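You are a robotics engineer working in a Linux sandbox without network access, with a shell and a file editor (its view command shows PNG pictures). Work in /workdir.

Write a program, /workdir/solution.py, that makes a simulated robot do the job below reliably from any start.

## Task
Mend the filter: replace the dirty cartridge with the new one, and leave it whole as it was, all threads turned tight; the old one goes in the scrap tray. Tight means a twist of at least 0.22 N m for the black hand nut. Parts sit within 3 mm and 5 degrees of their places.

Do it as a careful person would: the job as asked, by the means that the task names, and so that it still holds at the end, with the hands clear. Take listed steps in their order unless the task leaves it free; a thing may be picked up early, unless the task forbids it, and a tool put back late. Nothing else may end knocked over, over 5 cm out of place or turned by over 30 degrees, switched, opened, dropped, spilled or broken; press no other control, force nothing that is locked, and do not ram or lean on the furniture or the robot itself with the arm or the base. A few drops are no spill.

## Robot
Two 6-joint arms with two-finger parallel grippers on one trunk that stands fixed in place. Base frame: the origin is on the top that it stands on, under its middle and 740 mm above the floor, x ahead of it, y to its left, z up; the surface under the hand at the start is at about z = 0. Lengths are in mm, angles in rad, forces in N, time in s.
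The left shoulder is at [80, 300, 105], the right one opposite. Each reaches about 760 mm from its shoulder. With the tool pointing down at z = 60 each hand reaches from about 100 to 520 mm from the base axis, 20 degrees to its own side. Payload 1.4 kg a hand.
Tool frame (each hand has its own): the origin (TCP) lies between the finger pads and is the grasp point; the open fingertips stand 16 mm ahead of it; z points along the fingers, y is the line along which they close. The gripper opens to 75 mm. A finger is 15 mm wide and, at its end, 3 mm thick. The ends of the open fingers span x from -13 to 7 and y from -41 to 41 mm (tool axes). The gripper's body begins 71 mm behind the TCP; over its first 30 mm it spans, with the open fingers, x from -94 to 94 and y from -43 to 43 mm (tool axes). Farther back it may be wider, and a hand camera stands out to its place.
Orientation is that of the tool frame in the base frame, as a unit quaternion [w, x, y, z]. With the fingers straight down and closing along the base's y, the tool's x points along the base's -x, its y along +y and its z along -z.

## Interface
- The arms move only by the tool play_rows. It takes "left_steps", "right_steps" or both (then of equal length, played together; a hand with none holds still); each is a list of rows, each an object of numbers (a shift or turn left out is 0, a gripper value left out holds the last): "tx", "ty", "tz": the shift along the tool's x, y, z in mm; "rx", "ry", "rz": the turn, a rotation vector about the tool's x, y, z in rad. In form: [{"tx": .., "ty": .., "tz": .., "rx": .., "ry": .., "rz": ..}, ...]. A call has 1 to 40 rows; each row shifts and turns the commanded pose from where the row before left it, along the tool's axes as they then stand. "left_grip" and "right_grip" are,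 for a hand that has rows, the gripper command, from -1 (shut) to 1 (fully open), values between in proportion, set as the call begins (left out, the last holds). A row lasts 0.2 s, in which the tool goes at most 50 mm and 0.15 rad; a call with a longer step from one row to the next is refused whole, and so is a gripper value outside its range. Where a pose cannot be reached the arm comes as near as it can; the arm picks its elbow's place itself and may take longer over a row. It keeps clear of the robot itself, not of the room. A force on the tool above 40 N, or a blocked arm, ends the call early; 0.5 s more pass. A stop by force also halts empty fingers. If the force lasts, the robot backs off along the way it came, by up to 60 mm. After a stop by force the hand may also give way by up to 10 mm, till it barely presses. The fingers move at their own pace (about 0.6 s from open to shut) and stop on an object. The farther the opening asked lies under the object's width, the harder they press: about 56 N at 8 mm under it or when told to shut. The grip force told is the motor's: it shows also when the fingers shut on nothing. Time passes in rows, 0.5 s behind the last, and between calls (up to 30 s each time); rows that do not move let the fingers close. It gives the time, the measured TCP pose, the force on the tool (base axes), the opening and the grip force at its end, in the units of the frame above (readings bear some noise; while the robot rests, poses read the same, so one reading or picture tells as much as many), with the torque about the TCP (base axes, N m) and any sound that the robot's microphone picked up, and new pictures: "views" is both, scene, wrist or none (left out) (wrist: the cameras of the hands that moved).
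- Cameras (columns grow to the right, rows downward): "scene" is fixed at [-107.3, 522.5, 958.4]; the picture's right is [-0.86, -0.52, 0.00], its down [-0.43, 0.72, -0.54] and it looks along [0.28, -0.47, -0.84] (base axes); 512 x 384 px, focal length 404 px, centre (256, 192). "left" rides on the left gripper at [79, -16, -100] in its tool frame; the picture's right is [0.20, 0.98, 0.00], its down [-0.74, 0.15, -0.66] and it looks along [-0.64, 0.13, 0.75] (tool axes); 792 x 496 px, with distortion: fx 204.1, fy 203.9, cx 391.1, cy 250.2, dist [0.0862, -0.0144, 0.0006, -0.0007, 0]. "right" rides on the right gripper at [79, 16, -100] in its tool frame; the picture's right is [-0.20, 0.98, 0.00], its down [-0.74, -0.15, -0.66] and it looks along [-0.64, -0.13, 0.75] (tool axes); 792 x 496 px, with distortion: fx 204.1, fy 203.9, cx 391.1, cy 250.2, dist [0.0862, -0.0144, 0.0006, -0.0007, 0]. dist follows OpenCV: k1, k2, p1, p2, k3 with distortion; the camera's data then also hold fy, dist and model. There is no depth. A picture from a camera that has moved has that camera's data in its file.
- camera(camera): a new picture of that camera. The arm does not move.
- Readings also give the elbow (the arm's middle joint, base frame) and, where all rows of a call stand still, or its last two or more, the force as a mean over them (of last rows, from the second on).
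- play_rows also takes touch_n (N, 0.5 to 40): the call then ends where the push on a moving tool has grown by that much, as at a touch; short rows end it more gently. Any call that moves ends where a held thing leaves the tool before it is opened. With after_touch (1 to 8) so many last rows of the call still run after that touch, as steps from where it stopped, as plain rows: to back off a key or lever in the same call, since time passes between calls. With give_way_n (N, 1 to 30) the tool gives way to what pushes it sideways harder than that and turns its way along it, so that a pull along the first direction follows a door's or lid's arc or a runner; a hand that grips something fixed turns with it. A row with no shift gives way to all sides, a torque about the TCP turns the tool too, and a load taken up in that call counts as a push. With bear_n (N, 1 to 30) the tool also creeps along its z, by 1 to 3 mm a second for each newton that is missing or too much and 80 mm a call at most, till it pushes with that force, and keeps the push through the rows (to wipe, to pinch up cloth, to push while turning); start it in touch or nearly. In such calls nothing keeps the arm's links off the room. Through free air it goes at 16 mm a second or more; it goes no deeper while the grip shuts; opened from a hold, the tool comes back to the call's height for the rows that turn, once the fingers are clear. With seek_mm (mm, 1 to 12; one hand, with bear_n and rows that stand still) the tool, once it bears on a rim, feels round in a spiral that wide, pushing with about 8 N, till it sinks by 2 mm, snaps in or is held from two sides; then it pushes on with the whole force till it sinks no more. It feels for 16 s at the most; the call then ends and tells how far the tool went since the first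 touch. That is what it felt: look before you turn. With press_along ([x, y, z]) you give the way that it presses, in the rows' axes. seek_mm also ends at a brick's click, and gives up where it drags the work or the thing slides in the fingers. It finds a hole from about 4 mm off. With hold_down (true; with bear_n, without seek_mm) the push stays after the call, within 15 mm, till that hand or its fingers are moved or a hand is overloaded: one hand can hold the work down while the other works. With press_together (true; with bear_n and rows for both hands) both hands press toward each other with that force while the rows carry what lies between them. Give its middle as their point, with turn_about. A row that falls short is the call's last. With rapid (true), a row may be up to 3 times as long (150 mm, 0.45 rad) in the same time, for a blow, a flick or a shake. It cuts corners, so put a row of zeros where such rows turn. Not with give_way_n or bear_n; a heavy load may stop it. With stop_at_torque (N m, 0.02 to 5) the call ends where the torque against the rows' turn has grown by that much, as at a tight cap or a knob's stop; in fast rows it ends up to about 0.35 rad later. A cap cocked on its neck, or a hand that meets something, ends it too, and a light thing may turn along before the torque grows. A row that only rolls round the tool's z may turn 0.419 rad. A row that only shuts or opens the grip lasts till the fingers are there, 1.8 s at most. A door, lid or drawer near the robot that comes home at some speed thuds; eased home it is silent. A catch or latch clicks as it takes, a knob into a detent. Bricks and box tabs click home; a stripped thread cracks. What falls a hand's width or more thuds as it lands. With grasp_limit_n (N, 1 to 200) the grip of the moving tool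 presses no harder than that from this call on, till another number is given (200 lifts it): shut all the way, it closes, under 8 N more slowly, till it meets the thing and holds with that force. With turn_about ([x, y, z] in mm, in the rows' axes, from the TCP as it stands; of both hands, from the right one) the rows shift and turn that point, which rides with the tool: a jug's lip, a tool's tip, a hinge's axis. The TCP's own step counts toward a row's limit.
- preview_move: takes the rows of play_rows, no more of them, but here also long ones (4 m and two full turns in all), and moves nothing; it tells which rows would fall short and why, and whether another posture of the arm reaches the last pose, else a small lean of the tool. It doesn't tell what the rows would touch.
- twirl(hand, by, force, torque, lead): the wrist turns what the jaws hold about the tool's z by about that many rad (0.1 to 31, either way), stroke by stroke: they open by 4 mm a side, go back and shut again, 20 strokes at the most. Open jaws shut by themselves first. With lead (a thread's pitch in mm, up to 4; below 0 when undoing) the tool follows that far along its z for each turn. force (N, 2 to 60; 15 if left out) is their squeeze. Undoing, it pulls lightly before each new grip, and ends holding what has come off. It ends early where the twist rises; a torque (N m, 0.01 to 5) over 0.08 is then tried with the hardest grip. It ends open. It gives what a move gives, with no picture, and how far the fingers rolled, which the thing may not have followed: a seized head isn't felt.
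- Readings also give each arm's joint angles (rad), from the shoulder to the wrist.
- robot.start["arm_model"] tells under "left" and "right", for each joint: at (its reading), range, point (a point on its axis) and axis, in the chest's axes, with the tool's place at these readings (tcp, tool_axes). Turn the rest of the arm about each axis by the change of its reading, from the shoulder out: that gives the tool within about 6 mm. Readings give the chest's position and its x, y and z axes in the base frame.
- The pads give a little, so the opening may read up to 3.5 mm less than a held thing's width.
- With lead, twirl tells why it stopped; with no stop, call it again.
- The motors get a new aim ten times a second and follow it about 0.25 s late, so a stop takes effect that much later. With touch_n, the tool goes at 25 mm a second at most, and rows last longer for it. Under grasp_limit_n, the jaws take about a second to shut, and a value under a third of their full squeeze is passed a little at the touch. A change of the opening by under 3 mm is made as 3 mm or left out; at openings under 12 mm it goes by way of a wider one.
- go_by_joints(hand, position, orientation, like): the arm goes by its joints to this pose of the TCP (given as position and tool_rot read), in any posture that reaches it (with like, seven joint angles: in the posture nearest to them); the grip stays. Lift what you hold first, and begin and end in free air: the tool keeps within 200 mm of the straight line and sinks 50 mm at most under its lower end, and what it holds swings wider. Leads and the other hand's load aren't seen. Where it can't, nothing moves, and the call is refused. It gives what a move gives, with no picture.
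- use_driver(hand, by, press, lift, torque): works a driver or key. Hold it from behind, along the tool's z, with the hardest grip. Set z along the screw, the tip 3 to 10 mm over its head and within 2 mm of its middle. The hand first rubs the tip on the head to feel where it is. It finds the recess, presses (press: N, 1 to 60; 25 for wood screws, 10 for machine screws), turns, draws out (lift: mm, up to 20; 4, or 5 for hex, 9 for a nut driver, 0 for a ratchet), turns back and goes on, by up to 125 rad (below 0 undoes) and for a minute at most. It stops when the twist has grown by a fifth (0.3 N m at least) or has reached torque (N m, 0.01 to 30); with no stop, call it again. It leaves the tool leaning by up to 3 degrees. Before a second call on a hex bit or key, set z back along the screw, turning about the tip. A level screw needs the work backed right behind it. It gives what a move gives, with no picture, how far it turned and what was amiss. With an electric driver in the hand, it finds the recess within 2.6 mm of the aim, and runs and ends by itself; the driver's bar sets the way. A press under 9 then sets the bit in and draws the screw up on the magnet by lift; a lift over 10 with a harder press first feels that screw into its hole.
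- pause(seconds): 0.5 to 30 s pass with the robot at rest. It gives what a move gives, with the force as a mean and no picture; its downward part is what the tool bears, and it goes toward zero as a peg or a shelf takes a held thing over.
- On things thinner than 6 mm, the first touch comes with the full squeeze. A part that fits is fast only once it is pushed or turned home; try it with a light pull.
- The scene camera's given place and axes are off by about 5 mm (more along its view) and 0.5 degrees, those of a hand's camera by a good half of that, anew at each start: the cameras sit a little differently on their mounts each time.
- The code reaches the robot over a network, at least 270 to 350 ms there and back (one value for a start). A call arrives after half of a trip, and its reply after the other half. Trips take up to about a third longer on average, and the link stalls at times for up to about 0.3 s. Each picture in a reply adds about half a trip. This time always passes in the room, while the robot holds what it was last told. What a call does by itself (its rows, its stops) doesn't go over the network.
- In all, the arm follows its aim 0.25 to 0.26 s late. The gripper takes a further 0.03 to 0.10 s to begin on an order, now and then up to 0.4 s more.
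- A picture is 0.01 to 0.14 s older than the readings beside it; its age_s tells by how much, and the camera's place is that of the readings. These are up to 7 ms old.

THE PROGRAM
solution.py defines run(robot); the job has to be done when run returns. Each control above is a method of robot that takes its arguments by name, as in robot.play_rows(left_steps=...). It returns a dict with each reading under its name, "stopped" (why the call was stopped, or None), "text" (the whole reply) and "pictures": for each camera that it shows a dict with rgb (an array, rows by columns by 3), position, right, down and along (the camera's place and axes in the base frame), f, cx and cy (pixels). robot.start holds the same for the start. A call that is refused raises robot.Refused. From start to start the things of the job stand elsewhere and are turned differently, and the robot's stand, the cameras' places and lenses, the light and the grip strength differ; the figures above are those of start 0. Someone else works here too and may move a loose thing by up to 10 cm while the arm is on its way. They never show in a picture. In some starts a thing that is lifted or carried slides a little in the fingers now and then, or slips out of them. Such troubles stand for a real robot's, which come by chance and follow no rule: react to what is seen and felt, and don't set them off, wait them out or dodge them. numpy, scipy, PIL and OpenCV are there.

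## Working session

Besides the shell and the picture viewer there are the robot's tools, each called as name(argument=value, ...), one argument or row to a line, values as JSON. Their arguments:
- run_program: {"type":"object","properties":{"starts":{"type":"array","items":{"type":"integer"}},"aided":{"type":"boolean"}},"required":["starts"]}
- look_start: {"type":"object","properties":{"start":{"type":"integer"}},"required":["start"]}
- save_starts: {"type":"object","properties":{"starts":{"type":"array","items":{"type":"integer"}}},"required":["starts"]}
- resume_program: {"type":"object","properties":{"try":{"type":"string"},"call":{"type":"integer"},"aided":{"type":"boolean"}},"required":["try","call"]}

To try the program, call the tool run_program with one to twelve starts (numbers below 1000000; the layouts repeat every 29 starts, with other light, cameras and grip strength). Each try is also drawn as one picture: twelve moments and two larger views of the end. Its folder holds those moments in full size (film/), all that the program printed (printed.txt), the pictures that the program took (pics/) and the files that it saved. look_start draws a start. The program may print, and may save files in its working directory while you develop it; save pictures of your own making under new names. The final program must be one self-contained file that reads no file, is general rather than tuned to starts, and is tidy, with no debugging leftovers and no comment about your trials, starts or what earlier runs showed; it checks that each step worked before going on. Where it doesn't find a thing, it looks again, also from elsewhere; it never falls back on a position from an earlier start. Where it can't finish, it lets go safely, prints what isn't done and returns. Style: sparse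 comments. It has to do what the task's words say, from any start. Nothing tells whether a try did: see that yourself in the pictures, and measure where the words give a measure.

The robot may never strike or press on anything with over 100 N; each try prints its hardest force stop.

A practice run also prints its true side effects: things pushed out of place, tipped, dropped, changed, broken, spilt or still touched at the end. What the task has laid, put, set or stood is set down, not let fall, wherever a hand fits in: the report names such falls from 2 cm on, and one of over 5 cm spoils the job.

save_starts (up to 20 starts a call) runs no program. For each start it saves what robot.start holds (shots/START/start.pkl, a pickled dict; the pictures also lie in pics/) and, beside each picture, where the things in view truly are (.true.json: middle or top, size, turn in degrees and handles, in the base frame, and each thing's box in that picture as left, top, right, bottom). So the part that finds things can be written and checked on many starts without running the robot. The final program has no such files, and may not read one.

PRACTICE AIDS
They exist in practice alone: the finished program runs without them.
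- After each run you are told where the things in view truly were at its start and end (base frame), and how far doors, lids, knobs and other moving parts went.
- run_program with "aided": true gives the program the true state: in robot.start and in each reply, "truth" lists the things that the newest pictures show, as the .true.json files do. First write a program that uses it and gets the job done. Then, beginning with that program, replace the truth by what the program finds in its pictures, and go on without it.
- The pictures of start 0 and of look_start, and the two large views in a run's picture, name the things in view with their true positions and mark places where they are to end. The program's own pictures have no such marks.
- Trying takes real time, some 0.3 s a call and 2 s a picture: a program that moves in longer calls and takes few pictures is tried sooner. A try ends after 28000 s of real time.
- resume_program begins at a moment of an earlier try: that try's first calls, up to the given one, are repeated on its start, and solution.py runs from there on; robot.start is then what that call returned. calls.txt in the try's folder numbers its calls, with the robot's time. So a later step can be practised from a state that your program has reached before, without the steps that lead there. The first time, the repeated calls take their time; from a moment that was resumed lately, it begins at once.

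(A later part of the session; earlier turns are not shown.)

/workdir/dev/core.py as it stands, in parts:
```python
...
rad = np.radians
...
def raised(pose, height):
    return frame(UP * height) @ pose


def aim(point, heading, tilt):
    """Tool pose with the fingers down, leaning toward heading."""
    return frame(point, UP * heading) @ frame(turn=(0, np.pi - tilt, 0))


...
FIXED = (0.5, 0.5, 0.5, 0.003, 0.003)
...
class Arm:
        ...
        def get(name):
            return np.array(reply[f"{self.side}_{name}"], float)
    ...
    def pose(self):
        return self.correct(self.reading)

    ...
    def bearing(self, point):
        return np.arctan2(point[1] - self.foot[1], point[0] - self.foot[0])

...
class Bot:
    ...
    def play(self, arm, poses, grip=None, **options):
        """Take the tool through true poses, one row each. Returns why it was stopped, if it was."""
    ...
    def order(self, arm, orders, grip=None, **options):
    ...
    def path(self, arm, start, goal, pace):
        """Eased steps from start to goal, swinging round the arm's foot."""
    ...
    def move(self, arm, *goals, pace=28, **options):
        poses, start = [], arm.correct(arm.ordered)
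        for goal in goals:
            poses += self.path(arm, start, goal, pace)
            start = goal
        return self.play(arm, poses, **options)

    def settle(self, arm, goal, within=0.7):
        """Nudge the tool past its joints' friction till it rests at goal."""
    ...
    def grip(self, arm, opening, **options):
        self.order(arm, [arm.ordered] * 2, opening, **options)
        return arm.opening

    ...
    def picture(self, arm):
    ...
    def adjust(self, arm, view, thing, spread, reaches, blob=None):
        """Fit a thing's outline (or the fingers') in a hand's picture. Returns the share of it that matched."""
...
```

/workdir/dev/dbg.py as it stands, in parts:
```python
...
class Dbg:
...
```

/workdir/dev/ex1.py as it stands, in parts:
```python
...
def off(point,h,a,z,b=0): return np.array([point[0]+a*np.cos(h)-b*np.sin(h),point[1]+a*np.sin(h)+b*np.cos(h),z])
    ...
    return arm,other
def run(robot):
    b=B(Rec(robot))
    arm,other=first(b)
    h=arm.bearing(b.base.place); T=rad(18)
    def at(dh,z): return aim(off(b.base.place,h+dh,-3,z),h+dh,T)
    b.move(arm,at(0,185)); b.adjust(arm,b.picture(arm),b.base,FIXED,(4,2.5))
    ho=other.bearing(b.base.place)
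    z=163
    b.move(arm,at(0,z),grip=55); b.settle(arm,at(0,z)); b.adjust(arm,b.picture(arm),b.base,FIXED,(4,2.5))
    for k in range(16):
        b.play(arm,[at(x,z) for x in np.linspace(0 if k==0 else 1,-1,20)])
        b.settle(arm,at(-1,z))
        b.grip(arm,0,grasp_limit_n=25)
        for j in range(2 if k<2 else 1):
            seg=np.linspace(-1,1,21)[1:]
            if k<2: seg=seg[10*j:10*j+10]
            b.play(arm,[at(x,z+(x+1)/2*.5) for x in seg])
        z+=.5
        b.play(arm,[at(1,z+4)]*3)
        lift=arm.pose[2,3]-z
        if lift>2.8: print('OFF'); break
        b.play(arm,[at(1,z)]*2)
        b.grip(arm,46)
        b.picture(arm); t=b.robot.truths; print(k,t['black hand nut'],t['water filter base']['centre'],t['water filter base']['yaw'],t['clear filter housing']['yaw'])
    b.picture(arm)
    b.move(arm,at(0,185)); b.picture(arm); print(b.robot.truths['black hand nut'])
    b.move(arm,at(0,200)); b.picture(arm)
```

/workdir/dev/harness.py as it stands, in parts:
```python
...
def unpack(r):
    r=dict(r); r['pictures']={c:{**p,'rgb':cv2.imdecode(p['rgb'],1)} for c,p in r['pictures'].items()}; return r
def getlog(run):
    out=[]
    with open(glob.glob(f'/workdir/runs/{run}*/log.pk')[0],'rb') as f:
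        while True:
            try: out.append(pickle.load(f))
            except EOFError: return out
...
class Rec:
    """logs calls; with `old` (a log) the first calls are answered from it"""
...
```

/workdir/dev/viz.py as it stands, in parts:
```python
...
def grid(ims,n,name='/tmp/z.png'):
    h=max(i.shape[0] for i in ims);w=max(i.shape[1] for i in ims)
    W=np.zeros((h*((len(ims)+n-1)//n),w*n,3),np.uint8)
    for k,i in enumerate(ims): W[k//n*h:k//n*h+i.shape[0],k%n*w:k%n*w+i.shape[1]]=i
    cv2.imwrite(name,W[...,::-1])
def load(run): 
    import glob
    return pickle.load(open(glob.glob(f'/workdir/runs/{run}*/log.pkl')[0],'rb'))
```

```bash
cd /workdir; ls runs/006_start0 runs/006_start0/film; sed -n 1,110p runs/006_start0/printed.txt | cut -c1-220
```

```text
runs/006_start0:
calls.txt
dbg
film
film.png
log.pk
pics
printed.txt
solution.py

runs/006_start0/film:
00_0s.png
01_25s.png
02_44s.png
03_66s.png
04_84s.png
05_107s.png
06_135s.png
07_173s.png
08_208s.png
09_263s.png
10_314s.png
11_371s.png
1 t3 l 7  p [251.9 299.7 229.7] lag [ 1.9 -0.3 -0.3] 0.2 F [ 1.  -0.1  2.6] M [ 0.01  0.02 -0.05] w 74.9 0.0 
2 t7 l 16  p [168.5 -18.  250. ] lag [ 0.1 -0.3  0. ] -0.1 F [ 0.1  1.1 -0.7] M [-0.03 -0.04 -0.03] w 74.9 0.0 
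3   see fingers n 76 match 1.00 med 0.08 surprise 3 at [169.3 -18.4 249.9] tilt [  8.3 -24.9]
3   see filter base n 152 match 0.97 med 0.18 surprise 2 at [196.7 -85.8   0. ] tilt [0. 0.] truth [197.0, -86.0, 87.0] 0
4 t12 l 12  p [177.  -79.1 211.2] lag [-0.8  0.2  1.3] -0.6 F [ 0.2  4.8 -3.2] M [-0.05  0.02 -0.01] w 74.9 0.0 
5   see fingers n 63 match 0.80 med 0.16 surprise 1 at [177.5 -79.2 211.4] tilt [22.9 -8.3]
5   see filter base n 167 match 0.96 med 0.30 surprise 8 at [195.3 -86.4   0.3] tilt [-0.1  0.1] truth [197.0, -86.0, 87.0] 0
6 t19 l 22  p [205.8 -69.1 210.2] lag [-0.2  0.4  0.2] 0.4 F [-3.2  5.4 -3.9] M [-0.01 -0.01  0.04] w 74.9 0.1 
7   see fingers n 76 match 0.99 med 0.13 surprise 0 at [206.2 -70.3 210.3] tilt [-12.7 -20.4]
7   see filter base n 159 match 0.92 med 0.28 surprise 3 at [195.4 -87.   -0.4] tilt [0.1 0.1] truth [197.0, -86.0, 87.0] 0
8 t24 l 12  p [182.4 -48.9 200.1] lag [0.3 0.4 0.1] -0.5 F [ 1.  -0.9  1.8] M [ 0.04  0.04 -0.05] w 74.9 0.0 
9   see filter base n 153 match 0.98 med 0.26 surprise 4 at [195.3 -87.5   0.3] tilt [-0.1  0.1] truth [197.0, -86.0, 87.0] 0
10 t27 l 4  p [192.2 -78.6 200.8] lag [ 0.1 -0.5  0.9] -0.2 F [-1.6  4.1 -3.1] M [-0.06 -0.04  0.  ] w 74.9 0.0 
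11   see filter base n 180 match 0.96 med 0.25 surprise 1 at [195.3 -86.9  -0. ] tilt [0.  0.1] truth [197.0, -86.0, 87.0] 0
[ 0.3   0.42  0.61  1.48 -0.44 -1.59] [ 0.92  2.45 -2.69] [7.59 2.37 1.37]
12 t33 l 20  p [251.3 299.7 231. ] lag [ 1.3 -0.3  1.1] -0.2 F [ 0.7 -1.2  0.6] M [-0.04 -0.06 -0.02] w 74.9 0.2 
13 t35 r 7  p [ 249.4 -300.6  230.1] lag [-0.6 -0.6  0.1] -0.2 F [1.5 0.9 1.6] M [ 0.02  0.05 -0.01] w 74.9 0.0 
14 t38 r 12  p [ 159.3 -144.7  250.1] lag [1.5 1.3 0.1] -0.5 F [-0.6 -1.  -2.3] M [-0.01 -0.03  0.01] w 74.9 0.1 
15   see fingers n 73 match 0.96 med 0.11 surprise 3 at [ 159.4 -145.8  250. ] tilt [14.3 22.1]
15   see filter base n 153 match 1.00 med 0.17 surprise 2 at [197.6 -86.8  -0. ] tilt [ 0. -0.] truth [197.0, -86.0, 87.0] 0
16 t43 r 10  p [ 204.4 -106.2  211. ] lag [ 0.3 -0.4  1.1] -0.3 F [0.4 1.7 2.1] M [-0.02  0.02 -0.02] w 74.9 0.2 
17   see fingers n 76 match 0.99 med 0.10 surprise 0 at [ 204.9 -107.6  210.4] tilt [-7.3 23. ]
17   see filter base n 175 match 0.98 med 0.20 surprise 3 at [199.6 -87.9   0. ] tilt [ 0.  -0.1] truth [197.0, -86.0, 87.0] 0
18 t50 r 23  p [178.9 -90.  210.2] lag [-0.8 -0.3  0.2] 0.2 F [ 0.2 -2.3 -3. ] M [0.01 0.01 0.05] w 74.9 0.1 
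19   see fingers n 76 match 0.99 med 0.11 surprise 0 at [179.1 -89.9 210. ] tilt [24.   2.4]
19   see filter base n 174 match 0.91 med 0.31 surprise 6 at [199.2 -86.4   0.6] tilt [-0.   0.1] truth [197.0, -86.0, 87.0] 0
20 t54 r 12  p [ 177.5 -120.8  199.6] lag [ 0.2 -0.9 -0.6] -0.6 F [-0.7  1.5  2.1] M [-0.05  0.01 -0.04] w 74.9 0.0 
21   see filter base n 158 match 0.96 med 0.29 surprise 11 at [200.4 -86.5   0.4] tilt [-0.  -0.1] truth [197.0, -86.0, 87.0] 0
22 t57 r 4  p [194.5 -94.2 199.6] lag [-0.4  0.7 -0.3] 0.2 F [-1.9 -2.5 -3.6] M [0.05 0.   0.04] w 74.9 0.0 
23   see filter base n 192 match 0.98 med 0.28 surprise 0 at [199.  -86.8   0.1] tilt [-0. -0.] truth [197.0, -86.0, 87.0] 0
[0.45 0.59 0.31 3.84 0.07 0.47] [3.29 1.76 0.83] [15.03 -3.12 -0.89]
24 t60 r 1  p [196.3 -90.4 185.5] lag [-1.1 -1.1  0.4] 0.0 F [-0.2 -0.3  1.8] M [-0.05 -0.01 -0.01] w 74.9 0.0 
25   see filter base n 213 match 0.98 med 0.28 surprise 2 at [198.6 -87.    0. ] tilt [-0. -0.] truth [197.0, -86.0, 87.0] 0
26 t62 r 1 {'right_grip': 0.46666666666666656} p [195.5 -90.6 162.8] lag [-1.5 -1.1 -0.3] -0.0 F [1.5 2.  0.5] M [-0.02  0.04 -0.01] w 55.0 0.0 
27 t64 r 2  p [196.1 -89.9 163.2] lag [-2.  -1.2 -0.1] -0.0 F [-1.  -2.2 -1.7] M [ 0.01  0.02 -0.04] w 55.0 0.0 
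28 t65 r 2  p [196.9 -90.1 162.8] lag [-0.6 -0.9 -0.1] -0.2 F [-1.6 -1.3  0.3] M [-0.05 -0.03  0.  ] w 55.0 0.1 
29   see filter base n 222 match 0.93 med 0.28 surprise 1 at [198.7 -86.7   0.1] tilt [-0.  -0.1] truth [197.0, -86.0, 87.0] 0
30 t71 r 20  p [196.7 -85.7 162.5] lag [ 1.1  0.9 -0.4] 0.5 F [ 0.  -2.2 -1.8] M [0.02 0.02 0.02] w 55.0 0.0 
31 t72 r 2  p [196.2 -86.  162.8] lag [ 1.3  1.3 -0.6] 0.4 F [ 0.5 -0.4 -0.6] M [-0.02  0.01  0.01] w 55.0 0.0 
32 t74 r 2  p [196.2 -86.  162.9] lag [ 1.   1.1 -0.3] 0.3 F [ 0.7 -0.9 -0.1] M [0.03 0.   0.02] w 55.0 0.1 
33 t75 r 2  p [196.  -86.4 163.5] lag [0.8 0.7 0.5] 0.4 F [1.4 1.7 1. ] M [0.01 0.   0.04] w 55.0 0.0 
34 t76 r 2  p [195.2 -86.1 163.3] lag [-0.2  0.7  0.6] 0.4 F [1.8 2.  0.9] M [ 0.   -0.02  0.01] w 55.0 0.2 
35 t78 r 2 {'grasp_limit_n': 25, 'right_grip': -1.0} p [195.2 -86.8 163.8] lag [-0.4 -0.2  0.8] -0.0 F [ 0.  -0.4  0.1] M [0.09 0.04 0.03] w 34.7 21.5 
36 t81 r 10  p [197.1 -88.6 164. ] lag [0.1 0.6 0.8] -0.4 F [-1.2  2.   1.1] M [-0.01 -0.13 -0.1 ] w 34.7 21.7 
37 t84 r 10  p [199.1 -88.  163.7] lag [-0.8  1.4  0.4] -0.1 F [-1.5  2.7 -0.3] M [-0.05 -0.2  -0.07] w 34.7 20.7 
38 t86 r 3  p [199.1 -88.1 164.5] lag [-0.8  1.3 -2.9] -0.1 F [ -2.5  -0.3 -15. ] M [ 0.13 -0.12 -0.02] w 34.7 21.4 
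39 t87 r 2  p [199.2 -88.2 163.8] lag [-0.7  1.2  0.5] -0.2 F [0.7 3.9 3.4] M [-0.25  0.15 -0.07] w 34.7 20.8 
40 t88 r 2 {'right_grip': 0.22666666666666657} p [199.7 -89.2 163.1] lag [-0.2  0.2 -0.3] -0.0 F [-0.5 -0.9 -0.7] M [ 0.    0.02 -0.04] w 45.6 0.1 
0 {'name': 'black hand nut', 'centre': [197.0, -86.0, 153.0], 'size': [36.0, 36.0, 17.0], 'yaw': 31.0, 'tilt': 0, 'foot_top_z': [144.0, 161.0]} [210.0, -47.0, 76.0] -84.0 -84.0
42 t94 r 20  p [195.  -87.1 163.8] lag [-0.6 -0.4  0.3] 0.6 F [ 0.  -2.5 -1.7] M [0.04 0.01 0.03] w 45.6 0.0 
43 t96 r 2  p [195.  -87.  163.8] lag [-1.  -0.6  0.5] 0.6 F [ 0.4 -2.3 -1.6] M [ 0.04 -0.01  0.03] w 45.6 0.2 
44 t97 r 2  p [195.2 -86.8 162.8] lag [-0.8 -0.4 -0.5] 0.5 F [-0.3 -2.8 -1.7] M [-0.03  0.06  0.03] w 45.6 0.0 
45 t98 r 2  p [195.3 -86.8 162.8] lag [-0.6 -0.3 -1.2] 0.5 F [-0.2 -2.1 -1.8] M [-0.01  0.06  0.01] w 45.6 0.1 
46 t99 r 2  p [195.8 -86.5 163.6] lag [-0.   0.  -0.4] 0.4 F [-1.  -1.1 -2.2] M [0.02 0.   0.03] w 45.6 0.1 
47 t101 r 2 {'grasp_limit_n': 25, 'right_grip': -1.0} p [196.1 -87.  164.3] lag [ 0.5 -0.4  0.8] 0.3 F [-0.5 -0.6 -0.6] M [ 0.   -0.03 -0.02] w 35.1 21.4 
48 t104 r 10  p [197.9 -88.  164.2] lag [1.  1.1 0.5] -0.2 F [-3.8  0.8 -1.8] M [-0.19 -0.32 -0.06] w 35.1 22.2 
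49 t107 r 10  p [199.  -87.7 164.6] lag [-0.9  1.7  0.7] -0.4 F [-2.  -1.8 -6.1] M [ 0.15 -0.06 -0.08] w 35.1 21.6 
50 t108 r 3  p [199.1 -87.1 165.3] lag [-0.8  2.4 -2.7] -0.3 F [ -3.3   0.1 -17.6] M [ 0.18 -0.17  0.  ] w 35.1 21.6 
51 t109 r 2  p [199.1 -88.  164.8] lag [-0.8  1.4  0.8] -0.2 F [0.9 4.8 0.6] M [-0.17  0.19 -0.03] w 35.1 21.6 
52 t111 r 2 {'right_grip': 0.22666666666666657} p [200.2 -88.8 165.3] lag [0.3 0.5 1.3] -0.0 F [0.8 2.  0.9] M [0.04 0.01 0.  ] w 46.0 0.1 
1 {'name': 'black hand nut', 'centre': [197.0, -86.0, 153.0], 'size': [36.0, 36.0, 17.0], 'yaw': 145.0, 'tilt': 0, 'foot_top_z': [145.0, 162.0]} [210.0, -47.0, 76.0] -84.0 -84.0
54 t117 r 20  p [196.  -86.2 165.2] lag [0.4 0.5 1.3] 0.6 F [ 0.4 -0.2  0.6] M [0.03 0.   0.06] w 46.0 0.1 
55 t118 r 2  p [195.5 -86.9 164.3] lag [0.2 0.1 1.1] 0.5 F [1.4 1.1 0.6] M [-0.01  0.05  0.01] w 46.0 0.1 
56 t120 r 2 {'grasp_limit_n': 25, 'right_grip': -1.0} p [196.2 -87.  164.2] lag [ 0.6 -0.3  0.2] 0.4 F [-0.2 -0.3  0.1] M [-0.1   0.   -0.01] w 34.7 22.3 
57 t125 r 20  p [199.2 -87.7 164. ] lag [-0.7  1.7 -0.4] -0.4 F [-1.3 -0.3  0.4] M [-0.04  0.16 -0.06] w 34.7 21.8 
58 t126 r 3  p [199.4 -87.6 164.8] lag [-0.3  1.9 -3.7] 0.1 F [ -4.3  -0.3 -11.3] M [ 0.11 -0.23 -0.02] w 34.7 22.1 
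59 t127 r 2  p [199.  -87.7 164.3] lag [-0.8  1.7 -0.2] 0.1 F [0.9 2.9 0.8] M [-0.1   0.07 -0.03] w 34.7 21.7 
60 t129 r 2 {'right_grip': 0.22666666666666657} p [199.7 -89.1 164.1] lag [-0.1  0.3 -0.5] 0.1 F [1.7 1.7 1.3] M [ 0.04  0.03 -0.02] w 46.0 0.1 
2 {'name': 'black hand nut', 'centre': [197.0, -86.0, 154.0], 'size': [36.0, 36.0, 17.0], 'yaw': -102.0, 'tilt': 0, 'foot_top_z': [145.0, 162.0]} [210.0, -47.0, 76.0] -84.0 -84.0
62 t135 r 20  p [197.2 -86.2 164.3] lag [ 1.6  0.4 -0.1] 0.3 F [-0.1  0.  -0.3] M [0.   0.01 0.01] w 46.0 0.1 
63 t136 r 2  p [196.4 -86.4 164.3] lag [ 1.9  0.6 -0.3] 0.3 F [ 0.9 -0.5 -0.7] M [ 0.01 -0.01  0.03] w 46.0 0.1 
64 t137 r 2  p [195.3 -86.3 164.4] lag [ 0.2  0.6 -0.3] 0.4 F [0.8 1.8 1.2] M [-0.01  0.01  0.05] w 46.0 0.0 
65 t139 r 2 {'grasp_limit_n': 25, 'right_grip': -1.0} p [195.  -86.7 164.2] lag [-0.7 -0.  -0.2] 0.4 F [1.9 3.4 3.6] M [-0.31  0.17  0.03] w 34.7 21.0 
66 t144 r 20  p [198.8 -88.4 164.6] lag [-1.1  1.  -0.3] -0.0 F [-2.7  2.4 -1. ] M [ 0.   -0.27 -0.08] w 34.3 22.2 
67 t145 r 3  p [199.2 -88.3 165.3] lag [-0.6  1.2 -3.7] 0.2 F [ -2.2  -0.5 -12.2] M [ 0.17 -0.22  0.02] w 34.3 22.1 
68 t146 r 2  p [198.9 -88.5 164.8] lag [-1.   0.9 -0.2] 0.2 F [1.8 4.9 0.1] M [-0.23  0.21  0.04] w 34.3 21.4 
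69 t148 r 2 {'right_grip': 0.22666666666666657} p [198.7 -89.8 164.8] lag [-1.2 -0.3 -0.3] 0.2 F [ 0.   1.  -1.4] M [ 0.01 -0.01  0.  ] w 46.4 0.1 
3 {'name': 'black hand nut', 'centre': [197.0, -86.0, 154.0], 'size': [36.0, 36.0, 17.0], 'yaw': 10.0, 'tilt': 0, 'foot_top_z': [146.0, 163.0]} [210.0, -47.0, 76.0] -84.0 -84.0
71 t154 r 20  p [194.8 -86.9 164.7] lag [-0.9 -0.2 -0.2] 0.5 F [ 0.  -3.1 -2.2] M [0.02 0.03 0.07] w 46.4 0.1 
72 t155 r 2  p [195.3 -86.9 164.3] lag [-1.  -0.4 -0.8] 0.4 F [ 0.  -2.  -2.6] M [0.03 0.02 0.05] w 46.4 0.0 
73 t156 r 2  p [195.9 -86.9 165.4] lag [ 0.  -0.4 -0. ] 0.2 F [-1.1 -2.2 -1.9] M [ 0.03 -0.01  0.04] w 46.4 0.0 
74 t158 r 2 {'grasp_limit_n': 25, 'right_grip': -1.0} p [196.2 -87.3 165.5] lag [ 0.6 -0.6  0.5] 0.3 F [-0.7 -0.8  0.2] M [0.14 0.07 0.  ] w 34.3 21.1 
75 t163 r 20  p [199.1 -87.7 166. ] lag [-0.8  1.7  0.5] 0.2 F [-2.3 -1.4 -5.5] M [ 0.3  -0.34 -0.08] w 34.3 21.0 
76 t164 r 3  p [199.4 -87.8 166.8] lag [-0.4  1.7 -2.7] 0.1 F [ -3.3  -0.7 -18.2] M [ 0.35 -0.16 -0.05] w 34.3 21.1 
77 t166 r 2  p [198.9 -87.5 166.1] lag [-1.   1.9  0.6] 0.2 F [3.  4.4 0.8] M [-0.23  0.29  0.05] w 34.3 20.4 
78 t167 r 2 {'right_grip': 0.22666666666666657} p [199.3 -88.8 167. ] lag [-0.6  0.6  1.6] -0.0 F [2.  1.6 0.8] M [0.02 0.05 0.  ] w 46.4 0.1 
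4 {'name': 'black hand nut', 'centre': [197.0, -86.0, 154.0], 'size': [36.0, 36.0, 17.0], 'yaw': 125.0, 'tilt': 0, 'foot_top_z': [146.0, 163.0]} [210.0, -47.0, 76.0] -84.0 -84.0
80 t173 r 20  p [195.6 -86.9 166. ] lag [ 0.  -0.2  0.5] 0.4 F [-0.5 -3.2 -2.1] M [0.05 0.02 0.05] w 46.4 0.1 
81 t175 r 2 {'grasp_limit_n': 25, 'right_grip': -1.0} p [195.8 -87.  166.1] lag [ 0.2 -0.3  0.6] 0.4 F [-0.4  0.1  0.4] M [-0.08  0.04 -0.06] w 34.7 21.3 
82 t180 r 20  p [198.9 -87.6 166.5] lag [-1.   1.7  0.6] -0.2 F [-0.7  1.4 -0.6] M [-0.15  0.11 -0.08] w 34.7 21.3 
83 t181 r 3  p [199.3 -87.9 167. ] lag [-0.5  1.6 -2.9] 0.1 F [ -4.4   0.1 -14.6] M [ 0.22 -0.18 -0.05] w 34.7 21.1 
84 t182 r 2  p [199.2 -88.1 166.5] lag [-0.7  1.3  0.6] 0.1 F [0.  4.6 0.2] M [-0.19  0.06 -0.05] w 34.7 21.0 
85 t184 r 2 {'right_grip': 0.22666666666666657} p [199.4 -89.2 166.3] lag [-0.4  0.1  0.3] -0.1 F [-0.1  0.9 -0.9] M [ 0.1   0.02 -0.06] w 45.6 0.1 
5 {'name': 'black hand nut', 'centre': [197.0, -86.0, 155.0], 'size': [36.0, 36.0, 17.0], 'yaw': -120.0, 'tilt': 0, 'foot_top_z': [146.0, 163.0]} [210.0, -47.0, 76.0] -84.0 -84.0
87 t190 r 20  p [195.8 -86.3 167.1] lag [0.1 0.4 1.2] 0.5 F [-0.4 -3.  -0.8] M [0.01 0.01 0.05] w 45.6 0.2 
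88 t191 r 2  p [196.  -87.1 166.5] lag [ 0.4 -0.1  1.3] 0.4 F [0.3 0.4 1.5] M [0.01 0.02 0.03] w 45.6 0.1 
89 t193 r 2 {'grasp_limit_n': 25, 'right_grip': -1.0} p [195.8 -87.  166.5] lag [ 0.1 -0.3  0.5] 0.4 F [0.2 0.2 0.6] M [ 0.01  0.01 -0.01] w 35.1 21.5 
90 t198 r 20  p [198.8 -88.  166.5] lag [-1.1  1.4  0.1] -0.5 F [-2.5 -1.  -0.3] M [ 0.03  0.05 -0.1 ] w 35.1 22.2 
91 t199 r 3  p [198.9 -87.8 167.1] lag [-0.9  1.7 -3.4] -0.2 F [-1.8  0.  -9.3] M [ 0.26 -0.2  -0.04] w 35.1 22.7 
92 t200 r 2  p [198.8 -88.2 166.7] lag [-1.1  1.2  0.3] -0.1 F [1.9 3.2 3.9] M [-0.17  0.19 -0.02] w 35.1 22.0 
93 t202 r 2 {'right_grip': 0.22666666666666657} p [199.8 -89.2 166. ] lag [ 0.   0.1 -0.5] 0.1 F [-1.7  0.2 -0.6] M [ 0.03  0.03 -0.01] w 46.0 0.1 
6 {'name': 'black hand nut', 'centre': [197.0, -86.0, 155.0], 'size': [36.0, 36.0, 17.0], 'yaw': -7.0, 'tilt': 0, 'foot_top_z': [147.0, 164.0]} [210.0, -47.0, 76.0] -84.0 -84.0
95 t208 r 20  p [196.2 -86.3 166.1] lag [ 0.6  0.4 -0.2] 0.6 F [ 1.3 -1.4 -2.2] M [0.03 0.03 0.05] w 46.0 0.0 
96 t209 r 2  p [195.4 -87.3 166.6] lag [ 0.2 -0.3 -0.1] 0.6 F [ 1.2 -0.5  0.9] M [-0.01  0.01  0.  ] w 46.0 0.1 
97 t211 r 2 {'grasp_limit_n': 25, 'right_grip': -1.0} p [195.9 -87.  166.6] lag [ 0.3 -0.4  0.1] 0.4 F [-0.1 -0.3 -0.7] M [ 0.09 -0.02  0.01] w 34.7 21.7 
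98 t216 r 20  p [198.9 -87.8 166.5] lag [-1.   1.6 -0.5] 0.2 F [-3.2 -2.  -0.3] M [ 0.2  -0.29 -0.08] w 34.7 20.6 
99 t217 r 3  p [199.5 -87.9 167.4] lag [-0.3  1.6 -3.7] 0.3 F [-3.1  0.5 -9. ] M [ 0.24 -0.22  0.03] w 34.7 21.5 
100 t218 r 2  p [199.4 -88.1 167. ] lag [-0.5  1.3 -0. ] 0.4 F [-0.6  4.3 -0.6] M [-0.09 -0.09 -0.02] w 34.7 21.5 
101 t220 r 2 {'right_grip': 0.22666666666666657} p [199.9 -88.9 167.9] lag [0.  0.4 0.9] 0.3 F [0.7 2.1 0. ] M [0.04 0.04 0.  ] w 45.6 0.1 
7 {'name': 'black hand nut', 'centre': [197.0, -86.0, 156.0], 'size': [36.0, 36.0, 17.0], 'yaw': 107.0, 'tilt': 0, 'foot_top_z': [147.0, 164.0]} [210.0, -47.0, 76.0] -84.0 -84.0
```

```bash
cd /workdir; tail -30 runs/006_start0/printed.txt | cut -c1-260; cat shots/0/pics/*scene*.true.json | head -150 | tr -d ' \n'
```

```text
138 t306 r 2  p [199.3 -88.3 168.6] lag [-0.5  1.1 -0.9] 0.2 F [0.7 4.  1. ] M [-0.09  0.14 -0.03] w 34.7 21.5 
139 t308 r 2 {'right_grip': 0.22666666666666657} p [199.8 -88.8 169. ] lag [-0.   0.6 -0.5] 0.1 F [0.4 2.1 0.7] M [0.04 0.02 0.04] w 45.6 0.0 
12 {'name': 'black hand nut', 'centre': [197.0, -86.0, 158.0], 'size': [36.0, 36.0, 17.0], 'yaw': -44.0, 'tilt': 0, 'foot_top_z': [149.0, 166.0]} [210.0, -47.0, 76.0] -84.0 -84.0
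141 t314 r 20  p [195.6 -85.8 169.1] lag [-0.1  0.9 -0.3] 0.8 F [1.  1.4 0.9] M [-0.01  0.06  0.04] w 45.6 0.0 
142 t315 r 2  p [195.9 -86.5 168.9] lag [ 0.2  0.8 -0.8] 0.8 F [0.2 1.2 1. ] M [ 0.    0.02 -0.01] w 45.6 0.0 
143 t317 r 2 {'grasp_limit_n': 25, 'right_grip': -1.0} p [195.6 -87.2 169.2] lag [ 0.  -0.6 -0.3] 0.6 F [-1.2 -3.   0.5] M [ 0.12 -0.16  0.02] w 34.3 22.0 
144 t322 r 20  p [199.  -88.3 169. ] lag [-0.8  1.1 -0.9] -0.1 F [-1.   0.3 -0.1] M [-0.04  0.16 -0.06] w 34.3 20.9 
145 t323 r 3  p [199.6 -88.2 169.7] lag [-0.2  1.2 -4.3] 0.3 F [ -2.2  -0.9 -11.8] M [ 0.2  -0.24 -0.05] w 34.3 21.9 
146 t324 r 2  p [199.3 -88.2 169.2] lag [-0.5  1.2 -0.8] 0.3 F [ 0.7  2.2 -0.1] M [-0.04 -0.21 -0.05] w 34.3 20.9 
147 t326 r 2 {'right_grip': 0.22666666666666657} p [199.7 -88.9 168.7] lag [-0.1  0.6 -1.3] 0.2 F [0.9 0.8 2.1] M [0.02 0.08 0.02] w 46.4 0.0 
13 {'name': 'black hand nut', 'centre': [197.0, -86.0, 158.0], 'size': [36.0, 36.0, 17.0], 'yaw': 70.0, 'tilt': 0, 'foot_top_z': [150.0, 167.0]} [210.0, -47.0, 76.0] -84.0 -84.0
149 t332 r 20  p [196.5 -86.7 169.6] lag [ 0.9 -0.1 -0.3] 1.0 F [-0.5 -1.4 -1.1] M [-0.01 -0.01  0.03] w 46.4 0.0 
150 t333 r 2  p [196.1 -86.3 169.4] lag [ 1.1  0.3 -0.7] 1.1 F [ 0.1 -2.1 -0.8] M [0.02 0.02 0.02] w 46.4 0.1 
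151 t334 r 2  p [196.2 -86.5 170.1] lag [ 1.   0.4 -0.2] 1.0 F [-0.5 -0.6 -1.7] M [ 0.02 -0.02  0.01] w 46.4 0.1 
152 t336 r 2 {'grasp_limit_n': 25, 'right_grip': -1.0} p [196.5 -87.  169.9] lag [ 0.9 -0.4 -0. ] 0.7 F [-0.9 -0.3  1. ] M [ 0.04  0.02 -0.02] w 34.3 21.2 
153 t341 r 20  p [198.5 -87.5 170. ] lag [-1.3  1.9 -0.3] -0.2 F [-1.3 -1.  -0.7] M [ 0.08  0.07 -0.06] w 34.3 20.5 
154 t342 r 3  p [199.1 -87.6 170.6] lag [-0.7  1.8 -3.8] 0.3 F [-3.5  0.2 -9.7] M [ 0.29 -0.2  -0.05] w 34.3 20.2 
155 t343 r 2  p [198.9 -87.8 170.2] lag [-0.9  1.6 -0.2] 0.1 F [1.7 4.6 0.7] M [-0.31  0.28  0.  ] w 34.3 20.6 
156 t345 r 2 {'right_grip': 0.22666666666666657} p [199.7 -89.3 170. ] lag [-0.1  0.1 -0.5] 0.2 F [-0.8  0.7 -1.9] M [ 0.02  0.01 -0.01] w 46.4 0.2 
14 {'name': 'black hand nut', 'centre': [197.0, -86.0, 158.0], 'size': [36.0, 36.0, 17.0], 'yaw': -174.0, 'tilt': 0, 'foot_top_z': [150.0, 167.0]} [210.0, -47.0, 76.0] -84.0 -84.0
158 t351 r 20  p [195.6 -86.7 170.8] lag [-0.1 -0.1  0.3] 0.9 F [ 0.  -2.3 -2.5] M [0.01 0.   0.04] w 46.4 0.1 
159 t353 r 2 {'grasp_limit_n': 25, 'right_grip': -1.0} p [196.  -87.2 171.1] lag [ 0.4 -0.6  0.7] 0.6 F [-0.3  0.2 -0.2] M [ 0.   -0.04 -0.04] w 34.7 20.9 
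160 t358 r 20  p [199.5 -88.3 171.1] lag [-0.4  1.1  0.3] -0.3 F [-1.6  0.1 -0.1] M [-0.05  0.23 -0.08] w 34.7 20.2 
161 t359 r 3  p [199.4 -88.4 171.7] lag [-0.4  1.  -3.3] 0.3 F [-3.3  0.  -8.8] M [ 0.24 -0.14 -0.08] w 34.7 21.9 
162 t360 r 2  p [199.3 -88.7 171.3] lag [-0.5  0.7  0.3] 0.3 F [1.1 3.4 1. ] M [-0.18  0.14 -0.06] w 34.7 21.8 
163 t362 r 2 {'right_grip': 0.22666666666666657} p [199.2 -89.4 171.2] lag [-0.6 -0.   0.3] 0.3 F [2.1 0.9 0.9] M [0.03 0.05 0.  ] w 45.6 0.0 
15 {'name': 'black hand nut', 'centre': [197.0, -86.0, 159.0], 'size': [36.0, 36.0, 17.0], 'yaw': -59.0, 'tilt': 0, 'foot_top_z': [150.0, 167.0]} [210.0, -47.0, 76.0] -84.0 -84.0
166 t367 r 12  p [197.2 -90.3 185.4] lag [ 0.2 -1.2  0.3] 0.9 F [ 0.3 -1.  -1. ] M [ 0.02 -0.01  0.05] w 45.6 0.1 
{'name': 'black hand nut', 'centre': [197.0, -86.0, 159.0], 'size': [36.0, 36.0, 17.0], 'yaw': -59.0, 'tilt': 0, 'foot_top_z': [150.0, 167.0]}
168 t370 r 1  p [197.  -89.2 200.1] lag [-0.  -0.   0.1] 0.8 F [-1.  -2.9 -3.9] M [0.08 0.01 0.08] w 45.6 0.0 
{"time_s":0.0,"things":[{"name":"waterfilterbase","centre":[210.0,-47.0,76.0],"size":[202.0,163.0,152.0],"yaw":-84.0,"tilt":0,"foot_top_z":[0.0,152.0],"box":[223,158,299,195]},{"name":"cartridge","centre":[295.0,-248.0,45.0],"size":[57.0,57.0,90.0],"yaw":-16.0,"tilt":0,"foot_top_z":[0.0,90.0],"box":[265,102,285,135]},{"name":"clearfilterhousing","centre":[197.0,-86.0,87.0],"size":[84.0,84.0,114.0],"yaw":-84.0,"tilt":0,"foot_top_z":[30.0,144.0],"box":[262,139,294,183]},{"name":"blackhandnut","centre":[197.0,-86.0,153.0],"size":[36.0,36.0,17.0],"yaw":-84.0,"tilt":0,"foot_top_z":[144.0,161.0],"box":[271,136,285,150]},{"name":"dirtycartridge","centre":[197.0,-86.0,75.0],"size":[57.0,57.0,90.0],"yaw":-84.0,"tilt":0,"foot_top_z":[30.0,120.0],"box":[267,162,287,179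]},{"name":"scrap","top":[255.0,380.0,4.0],"size":[164.0,134.0],"yaw":-90.0},{"name":"scraptray","centre":[255.0,380.0,15.0],"size":[170.0,140.0,30.0],"yaw":-90.0,"tilt":0,"foot_top_z":[0.0,30.0],"box":[113,258,201,347]},{"name":"leaflet","centre":[479.0,-152.0,133.0],"size":[420.0,193.0,265.0],"yaw":-94.0,"tilt":0,"foot_top_z":[0.0,265.0],"box":[127,12,271,184]}]}
```

View /workdir/start0/pics/000_scene.png

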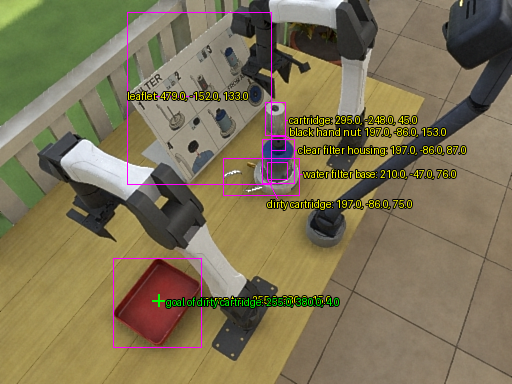

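```bash
cd /workdir; ls runs/006_start0/pics | head -80; cd dev; python -c "
from harness import *
from viz import grid
L=getlog('006')
ims=[]
for n in (0,3,15,21,165,169):
    r=unpack(L[n][2])
    for c,p in r['pictures'].items():
        if c!='scene' and not (n==0 and c=='left'): ims.append(p['rgb'][::-1,::-1])
grid(ims,2)
"
```

```text
000_left.json
000_left.png
000_right.json
000_right.png
000_scene.json
000_scene.png
004_left.json
004_left.png
006_left.json
006_left.png
010_left.json
010_left.png
012_left.json
012_left.png
015_left.json
015_left.png
021_right.json
021_right.png
023_right.json
023_right.png
027_right.json
027_right.png
029_right.json
029_right.png
032_right.json
032_right.png
034_right.json
034_right.png
039_right.json
039_right.png
055_right.json
055_right.png
071_right.json
071_right.png
081_right.json
081_right.png
092_right.json
092_right.png
103_right.json
103_right.png
112_right.json
112_right.png
121_right.json
121_right.png
131_right.json
131_right.png
139_right.json
139_right.png
147_right.json
147_right.png
156_right.json
156_right.png
164_right.json
164_right.png
174_right.json
174_right.png
183_right.json
183_right.png
193_right.json
193_right.png
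201_right.json
201_right.png
202_right.json
202_right.png
204_right.json
204_right.png
207_right.json
207_right.png
```

View /tmp/z.png

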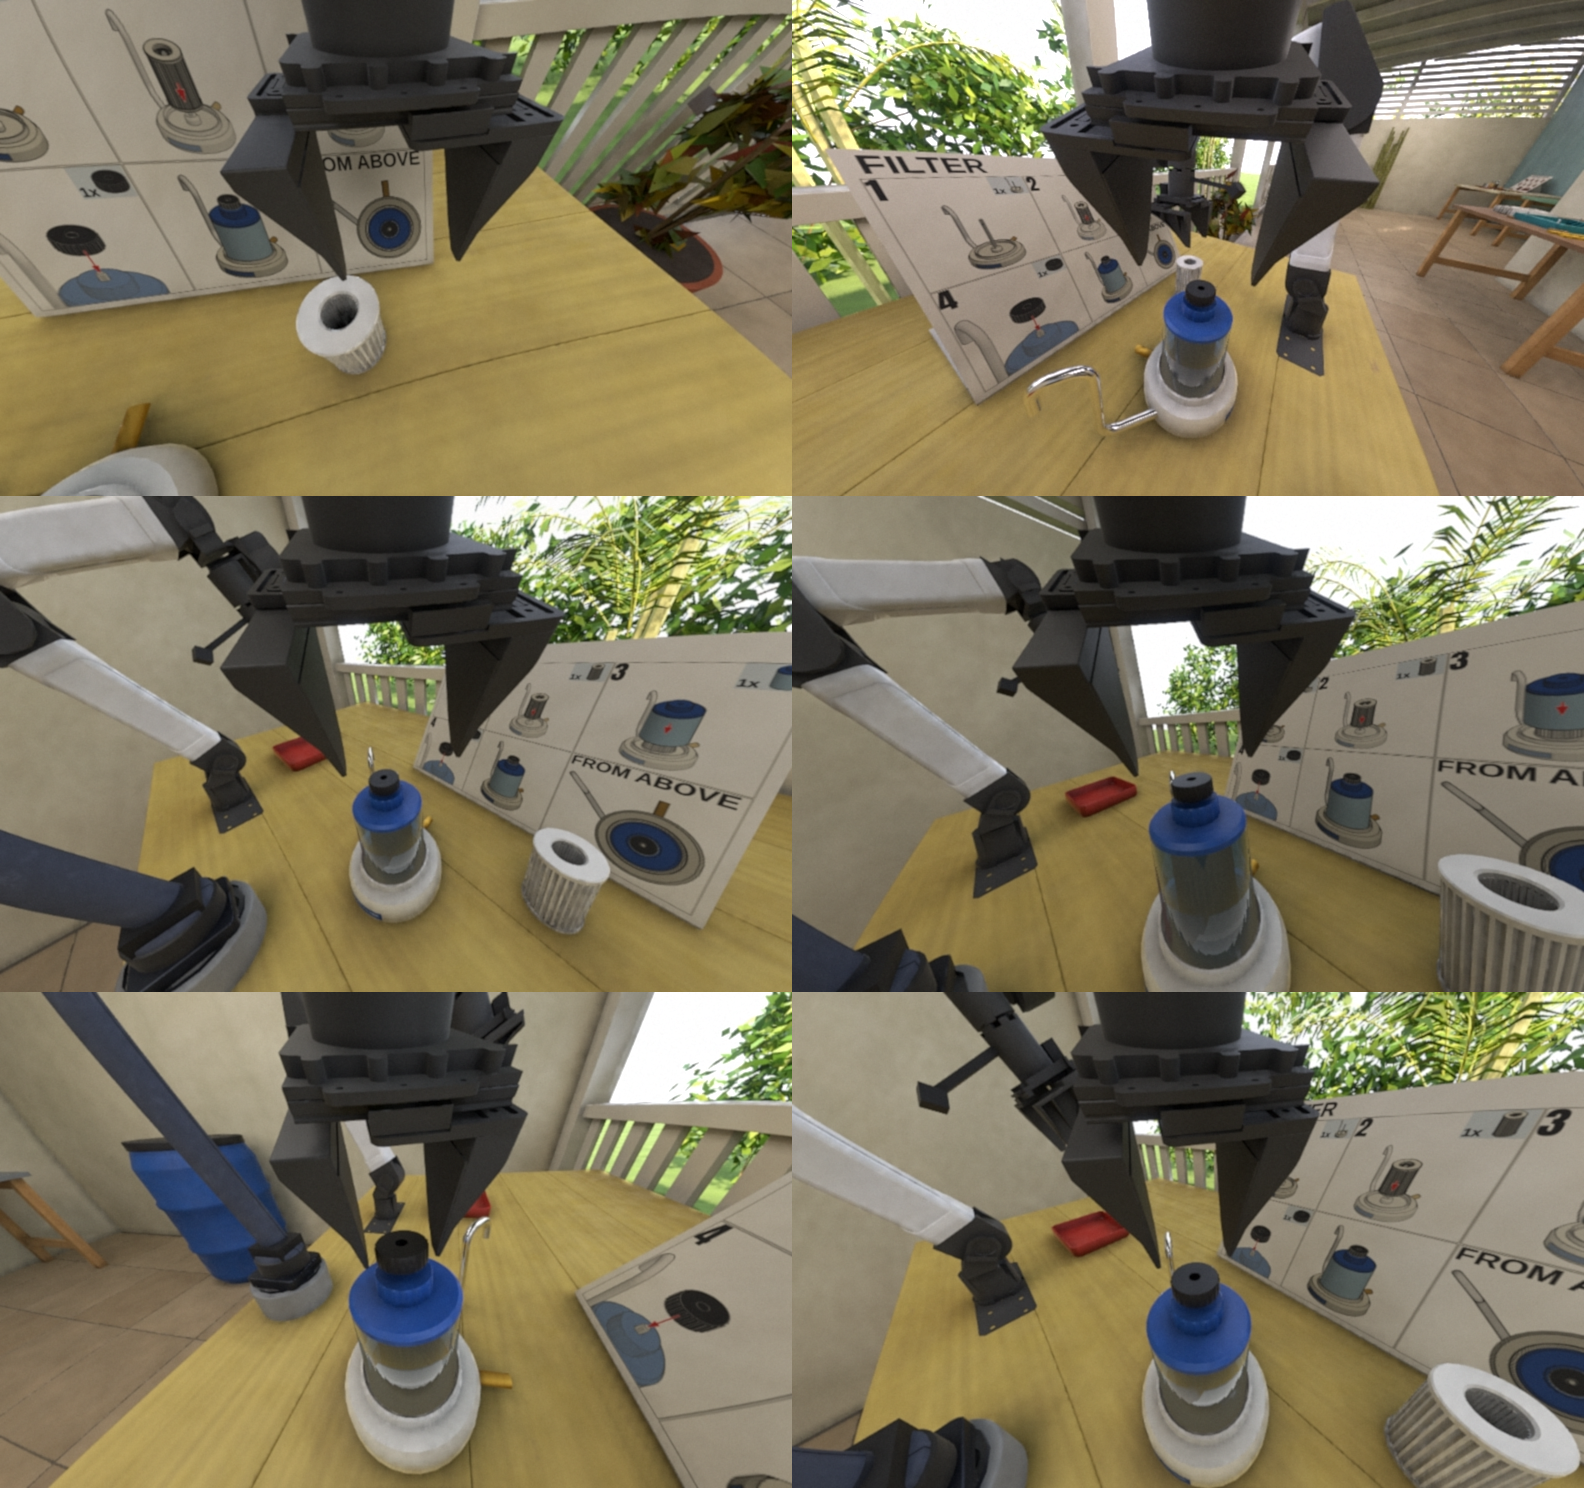

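```bash
cd /workdir; head -12 runs/006_start0/calls.txt | cut -c1-200; tail -12 runs/006_start0/calls.txt | cut -c1-200; wc -l runs/006_start0/calls.txt; cd dev; python -c "
from harness import *
L=getlog('006')
print(L[160][2]['text']); print(L[160][2].keys())
"
```

```text
1 3.0 s play_rows
2 7.0 s play_rows
3 8.1 s play_rows
4 12.0 s play_rows
5 13.0 s play_rows
6 18.9 s play_rows
7 19.9 s play_rows
8 23.6 s play_rows
9 24.7 s play_rows
10 26.6 s play_rows
11 27.6 s play_rows
12 32.8 s play_rows
158 350.8 s play_rows
159 352.7 s play_rows
160 357.6 s play_rows
161 359.0 s play_rows
162 360.2 s play_rows
163 361.6 s play_rows
164 362.6 s play_rows
165 363.9 s play_rows
166 367.3 s play_rows
167 368.4 s play_rows
168 369.6 s play_rows
169 370.7 s play_rows
169 runs/006_start0/calls.txt
time: 357.6
left_position: [248.9, 298.4, 235.3]
left_tool_rot: [0.239, -0.016, 0.971, 0.001]
left_contact_force: [0.7, 0.4, -0.6]
left_moment: [0.01, 0.01, 0.03]
left_gripper_width: 74.9
left_grip_force: 0.1
left_joint angles: [0.012, -0.475, 0.0, 1.751, 1.384, 1.587, 0.042]
left_elbow: [-41.1, 301.2, 340.1]
right_position: [195.1, -72.1, 178.0]
right_tool_rot: [-0.13, 0.826, -0.531, -0.135]
right_contact_force: [-1.6, 0.1, -0.1]
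right_moment: [-0.05, 0.23, -0.08]
right_gripper_width: 34.7
right_grip_force: 20.2
right_joint angles: [1.002, -0.161, 0.0, 1.756, 1.278, 1.302, -0.963]
right_elbow: [48.1, -319.1, 366.0]
right joints allow a turn about the tool's z of: [3.316, -1.047]
chest position: [-0.0, -0.0, 105.0]
chest axes: [[1.0, 0.0, 0.0], [0.0, 1.0, 0.0], [0.0, 0.0, 1.0]]
dict_keys(['stopped', 'text', 'time', 'left_position', 'left_tool_rot', 'left_contact_force', 'left_moment', 'left_gripper_width', 'left_grip_force', 'left_joint angles', 'left_elbow', 'right_position', 'right_tool_rot', 'right_contact_force', 'right_moment', 'right_gripper_width', 'right_grip_force', 'right_joint angles', 'right_elbow', "right joints allow a turn about the tool's z of", 'chest position', 'chest axes', 'truth', 'pictures'])
```

```bash
cd /workdir/dev; cat >> harness.py <<'E'
def save(b,name):
    r=b.robot; b.robot=None
    pickle.dump((b,r.n,r.truths),open(f'ck_{name}.pkl','wb')); b.robot=r
    print('CHECKPOINT',name,'after call',r.n)
def restore(robot,run,name):
    b,n,t=pickle.load(open(glob.glob(f'/workdir/runs/{run}*/ck_{name}.pkl')[0],'rb'))
    b.robot=Rec(robot); b.robot.n=n; b.robot.truths=t
    for k,a in enumerate(b.arms): a.errors=b.state[15*k:15*k+15]
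    return b
E
sed -i 's/^def run(robot):/def run(robot,old=None):/; s/b=B(Rec(robot))/b=B(Rec(robot,old))/' ex1.py; echo "    return b,arm,other,z" >> ex1.py
cat > ex2.py <<'E'
from harness import *
from dbg import *
import ex1
from ex1 import off,B
def tr(b,*names):
    for n in names: print('   T',b.robot.truths.get(n))
def run(robot):
    Dbg.verbose=False
    b,arm,other,z=ex1.run(robot,getlog('006'))
    Dbg.verbose=True
    save(b,'a')
    h=arm.bearing(b.base.place); T=rad(18)
    def at(dh,z): return aim(off(b.base.place,h+dh,-3,z),h+dh,T)
    b.move(arm,at(-1,185),at(-1,z))
    for k in range(10):
        if k: b.play(arm,[at(x,z) for x in np.linspace(1,-1,20)])
        b.settle(arm,at(-1,z))
        b.grip(arm,0,grasp_limit_n=25)
        b.play(arm,[at(x,z+(x+1)/2*.4) for x in np.linspace(-1,1,21)[1:]])
        z+=.4
        b.play(arm,[at(1,z+4)]*3)
        lift=arm.pose[2,3]-z
        b.picture(arm); tr(b,'black hand nut')
        if lift>2.8: print('OFF'); break
        b.play(arm,[at(1,z)]*2)
        b.grip(arm,46)
    b.move(arm,at(1,z+25),pace=8); b.picture(arm); tr(b,'black hand nut')
    b.move(arm,at(0,z+25)); b.picture(arm); tr(b,'black hand nut')
    save(b,'nutoff')
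    spot=np.array([260,-470,0]); hs=arm.bearing(spot)
    def sp(z): return aim(off(spot,hs,-3,z),hs,T)
    b.move(arm,sp(z+25),sp(50)); b.picture(arm); tr(b,'black hand nut')
    b.move(arm,sp(10),pace=4,touch_n=6); b.picture(arm); tr(b,'black hand nut')
    b.order(arm,[arm.ordered]*2)
    b.grip(arm,60); b.picture(arm); tr(b,'black hand nut')
    b.move(arm,raised(arm.pose,60),grip=75); b.picture(arm)
    b.move(arm,sp(200)); b.picture(arm)
    b.base.riders=[b.old,b.housing]
    T=rad(30)
    b.move(arm,at(0,200)); b.adjust(arm,b.picture(arm),b.base,FIXED,(6,4,2.5))
    b.move(arm,at(0,165)); b.adjust(arm,b.picture(arm),b.base,FIXED,(4,2.5))
    save(b,'housing')
E
cat > ../solution.py <<'E'
import sys; sys.path.insert(0,'/workdir/dev')
from ex2 import run
E
```

```text
(no output)
```

resume_program(
  try="006_start0",
  call=169,
  aided=true,
)

```text
start 0: the program ran to its end; ended at 485 s after 52 calls; force stops 0; side effects: none; picture: runs/007_start0/film.png
truly, at the start (base frame, mm): water filter base middle [210.0, -47.0, 76.0], turned -84.0 degrees; cartridge middle [295.0, -248.0, 45.0], turned -16.0 degrees; clear filter housing middle [197.0, -86.0, 87.0], turned -84.0 degrees; black hand nut middle [197.0, -86.0, 153.0], turned -84.0 degrees; dirty cartridge middle [197.0, -86.0, 75.0], turned -84.0 degrees; scrap top [255.0, 380.0, 4.0], turned -90.0 degrees; scrap tray middle [255.0, 380.0, 15.0], turned -90.0 degrees; leaflet middle [479.0, -152.0, 133.0], turned -94.0 degrees
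truly, at the end (base frame, mm): water filter base middle [210.0, -48.0, 76.0], turned -84.0 degrees; cartridge middle [295.0, -248.0, 45.0], turned -16.0 degrees; clear filter housing middle [197.0, -86.0, 87.0], turned -84.0 degrees; black hand nut middle [264.0, -467.0, 9.0], turned -117.0 degrees; dirty cartridge middle [197.0, -86.0, 75.0], turned -84.0 degrees; scrap top [255.0, 380.0, 4.0], turned -90.0 degrees; scrap tray middle [255.0, 380.0, 15.0], turned -90.0 degrees; leaflet middle [479.0, -152.0, 133.0], turned -94.0 degrees
-0.01  0.  ] w 34.3 21.3 
   T {'name': 'black hand nut', 'centre': [197.0, -89.0, 187.0], 'size': [36.0, 36.0, 17.0], 'yaw': 38.0, 'tilt': 1, 'foot_top_z': [178.0, 195.0]}
205 t454 r 12  p [195.9 -89.6 198.2] lag [-1.1 -0.4  0.5] 1.0 F [ 0.2 -2.8 -2.8] M [0.02 0.01 0.02] w 34.3 21.3 
   T {'name': 'black hand nut', 'centre': [195.0, -88.0, 186.0], 'size': [36.0, 36.0, 17.0], 'yaw': -19.0, 'tilt': 0, 'foot_top_z': [177.0, 194.0]}
CHECKPOINT nutoff after call 206
207 t461 r 25  p [ 261.1 -467.4   51.7] lag [3.6 0.8 1.7] 0.9 F [-1.   0.   2.1] M [0.05 0.01 0.03] w 34.3 21.8 
   T {'name': 'black hand nut', 'centre': [264.0, -467.0, 41.0], 'size': [36.0, 36.0, 17.0], 'yaw': -117.0, 'tilt': 1, 'foot_top_z': [32.0, 50.0]}
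209 t465 r 11 {'touch_n': 6} p [ 260.6 -467.    18.8] lag [3.  1.2 8.7] 0.8 F [-0.5  0.5  1.1] M [ 0.02  0.03 -0.02] w 34.3 21.9 stopped in row 10 (right hand): the force on the tool changed by as much as was asked; the commanded pose now lies on the row's line, as far along as the tool got stopped in row 10 (right hand): the force on the tool changed by as much as was asked; the commanded pose now lies on the row's line, as far along as the tool got
   T {'name': 'black hand nut', 'centre': [264.0, -467.0, 9.0], 'size': [36.0, 36.0, 17.0], 'yaw': -117.0, 'tilt': 1, 'foot_top_z': [0.0, 18.0]}
211 t468 r 2  p [ 260.6 -467.    18.8] lag [0. 0. 0.] 0.0 F [-0.9  0.4  0.3] M [0.05 0.02 0.05] w 34.3 22.1 
212 t469 r 2 {'right_grip': 0.6000000000000001} p [ 261.5 -466.5   18.7] lag [0.9 0.6 0. ] -0.2 F [-1.8 -0.9  0.8] M [-0.02 -0.01  0.02] w 60.5 0.0 
   T {'name': 'black hand nut', 'centre': [264.0, -467.0, 9.0], 'size': [36.0, 36.0, 17.0], 'yaw': -117.0, 'tilt': 0, 'foot_top_z': [0.0, 17.0]}
214 t472 r 3 {'right_grip': 1.0} p [ 261.6 -467.3   76.5] lag [ 0.1 -0.9 -2.2] -0.1 F [-0.2  0.2 -2.8] M [ 0.   -0.07 -0.03] w 74.9 0.0 
216 t475 r 5  p [ 257.9 -470.9  198. ] lag [ 0.1 -2.9 -1.9] -0.5 F [-1.   2.  -2.1] M [-0.07 -0.01 -0.02] w 74.9 0.1 
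218 t481 r 22  p [197.9 -91.5 200. ] lag [ 0.9 -2.4 -0.1] -0.3 F [1.4 1.1 2.6] M [-0.06  0.07  0.06] w 74.9 0.1 
219   see filter base n 132 match 1.00 med 0.34 surprise 2 at [198.8 -86.4   0.3] tilt [-0.2 -0. ] truth [197.0, -86.0, 87.0] 0
220 t484 r 2  p [198.4 -90.8 163.8] lag [ 1.4 -1.9 -1.3] -0.3 F [1.6 1.8 1.4] M [-0.05  0.05  0.01] w 74.9 0.1 
221   see filter base n 154 match 0.99 med 0.26 surprise 1 at [199.  -86.6   0.3] tilt [-0.1 -0. ] truth [197.0, -86.0, 87.0] 0
CHECKPOINT housing after call 221
```

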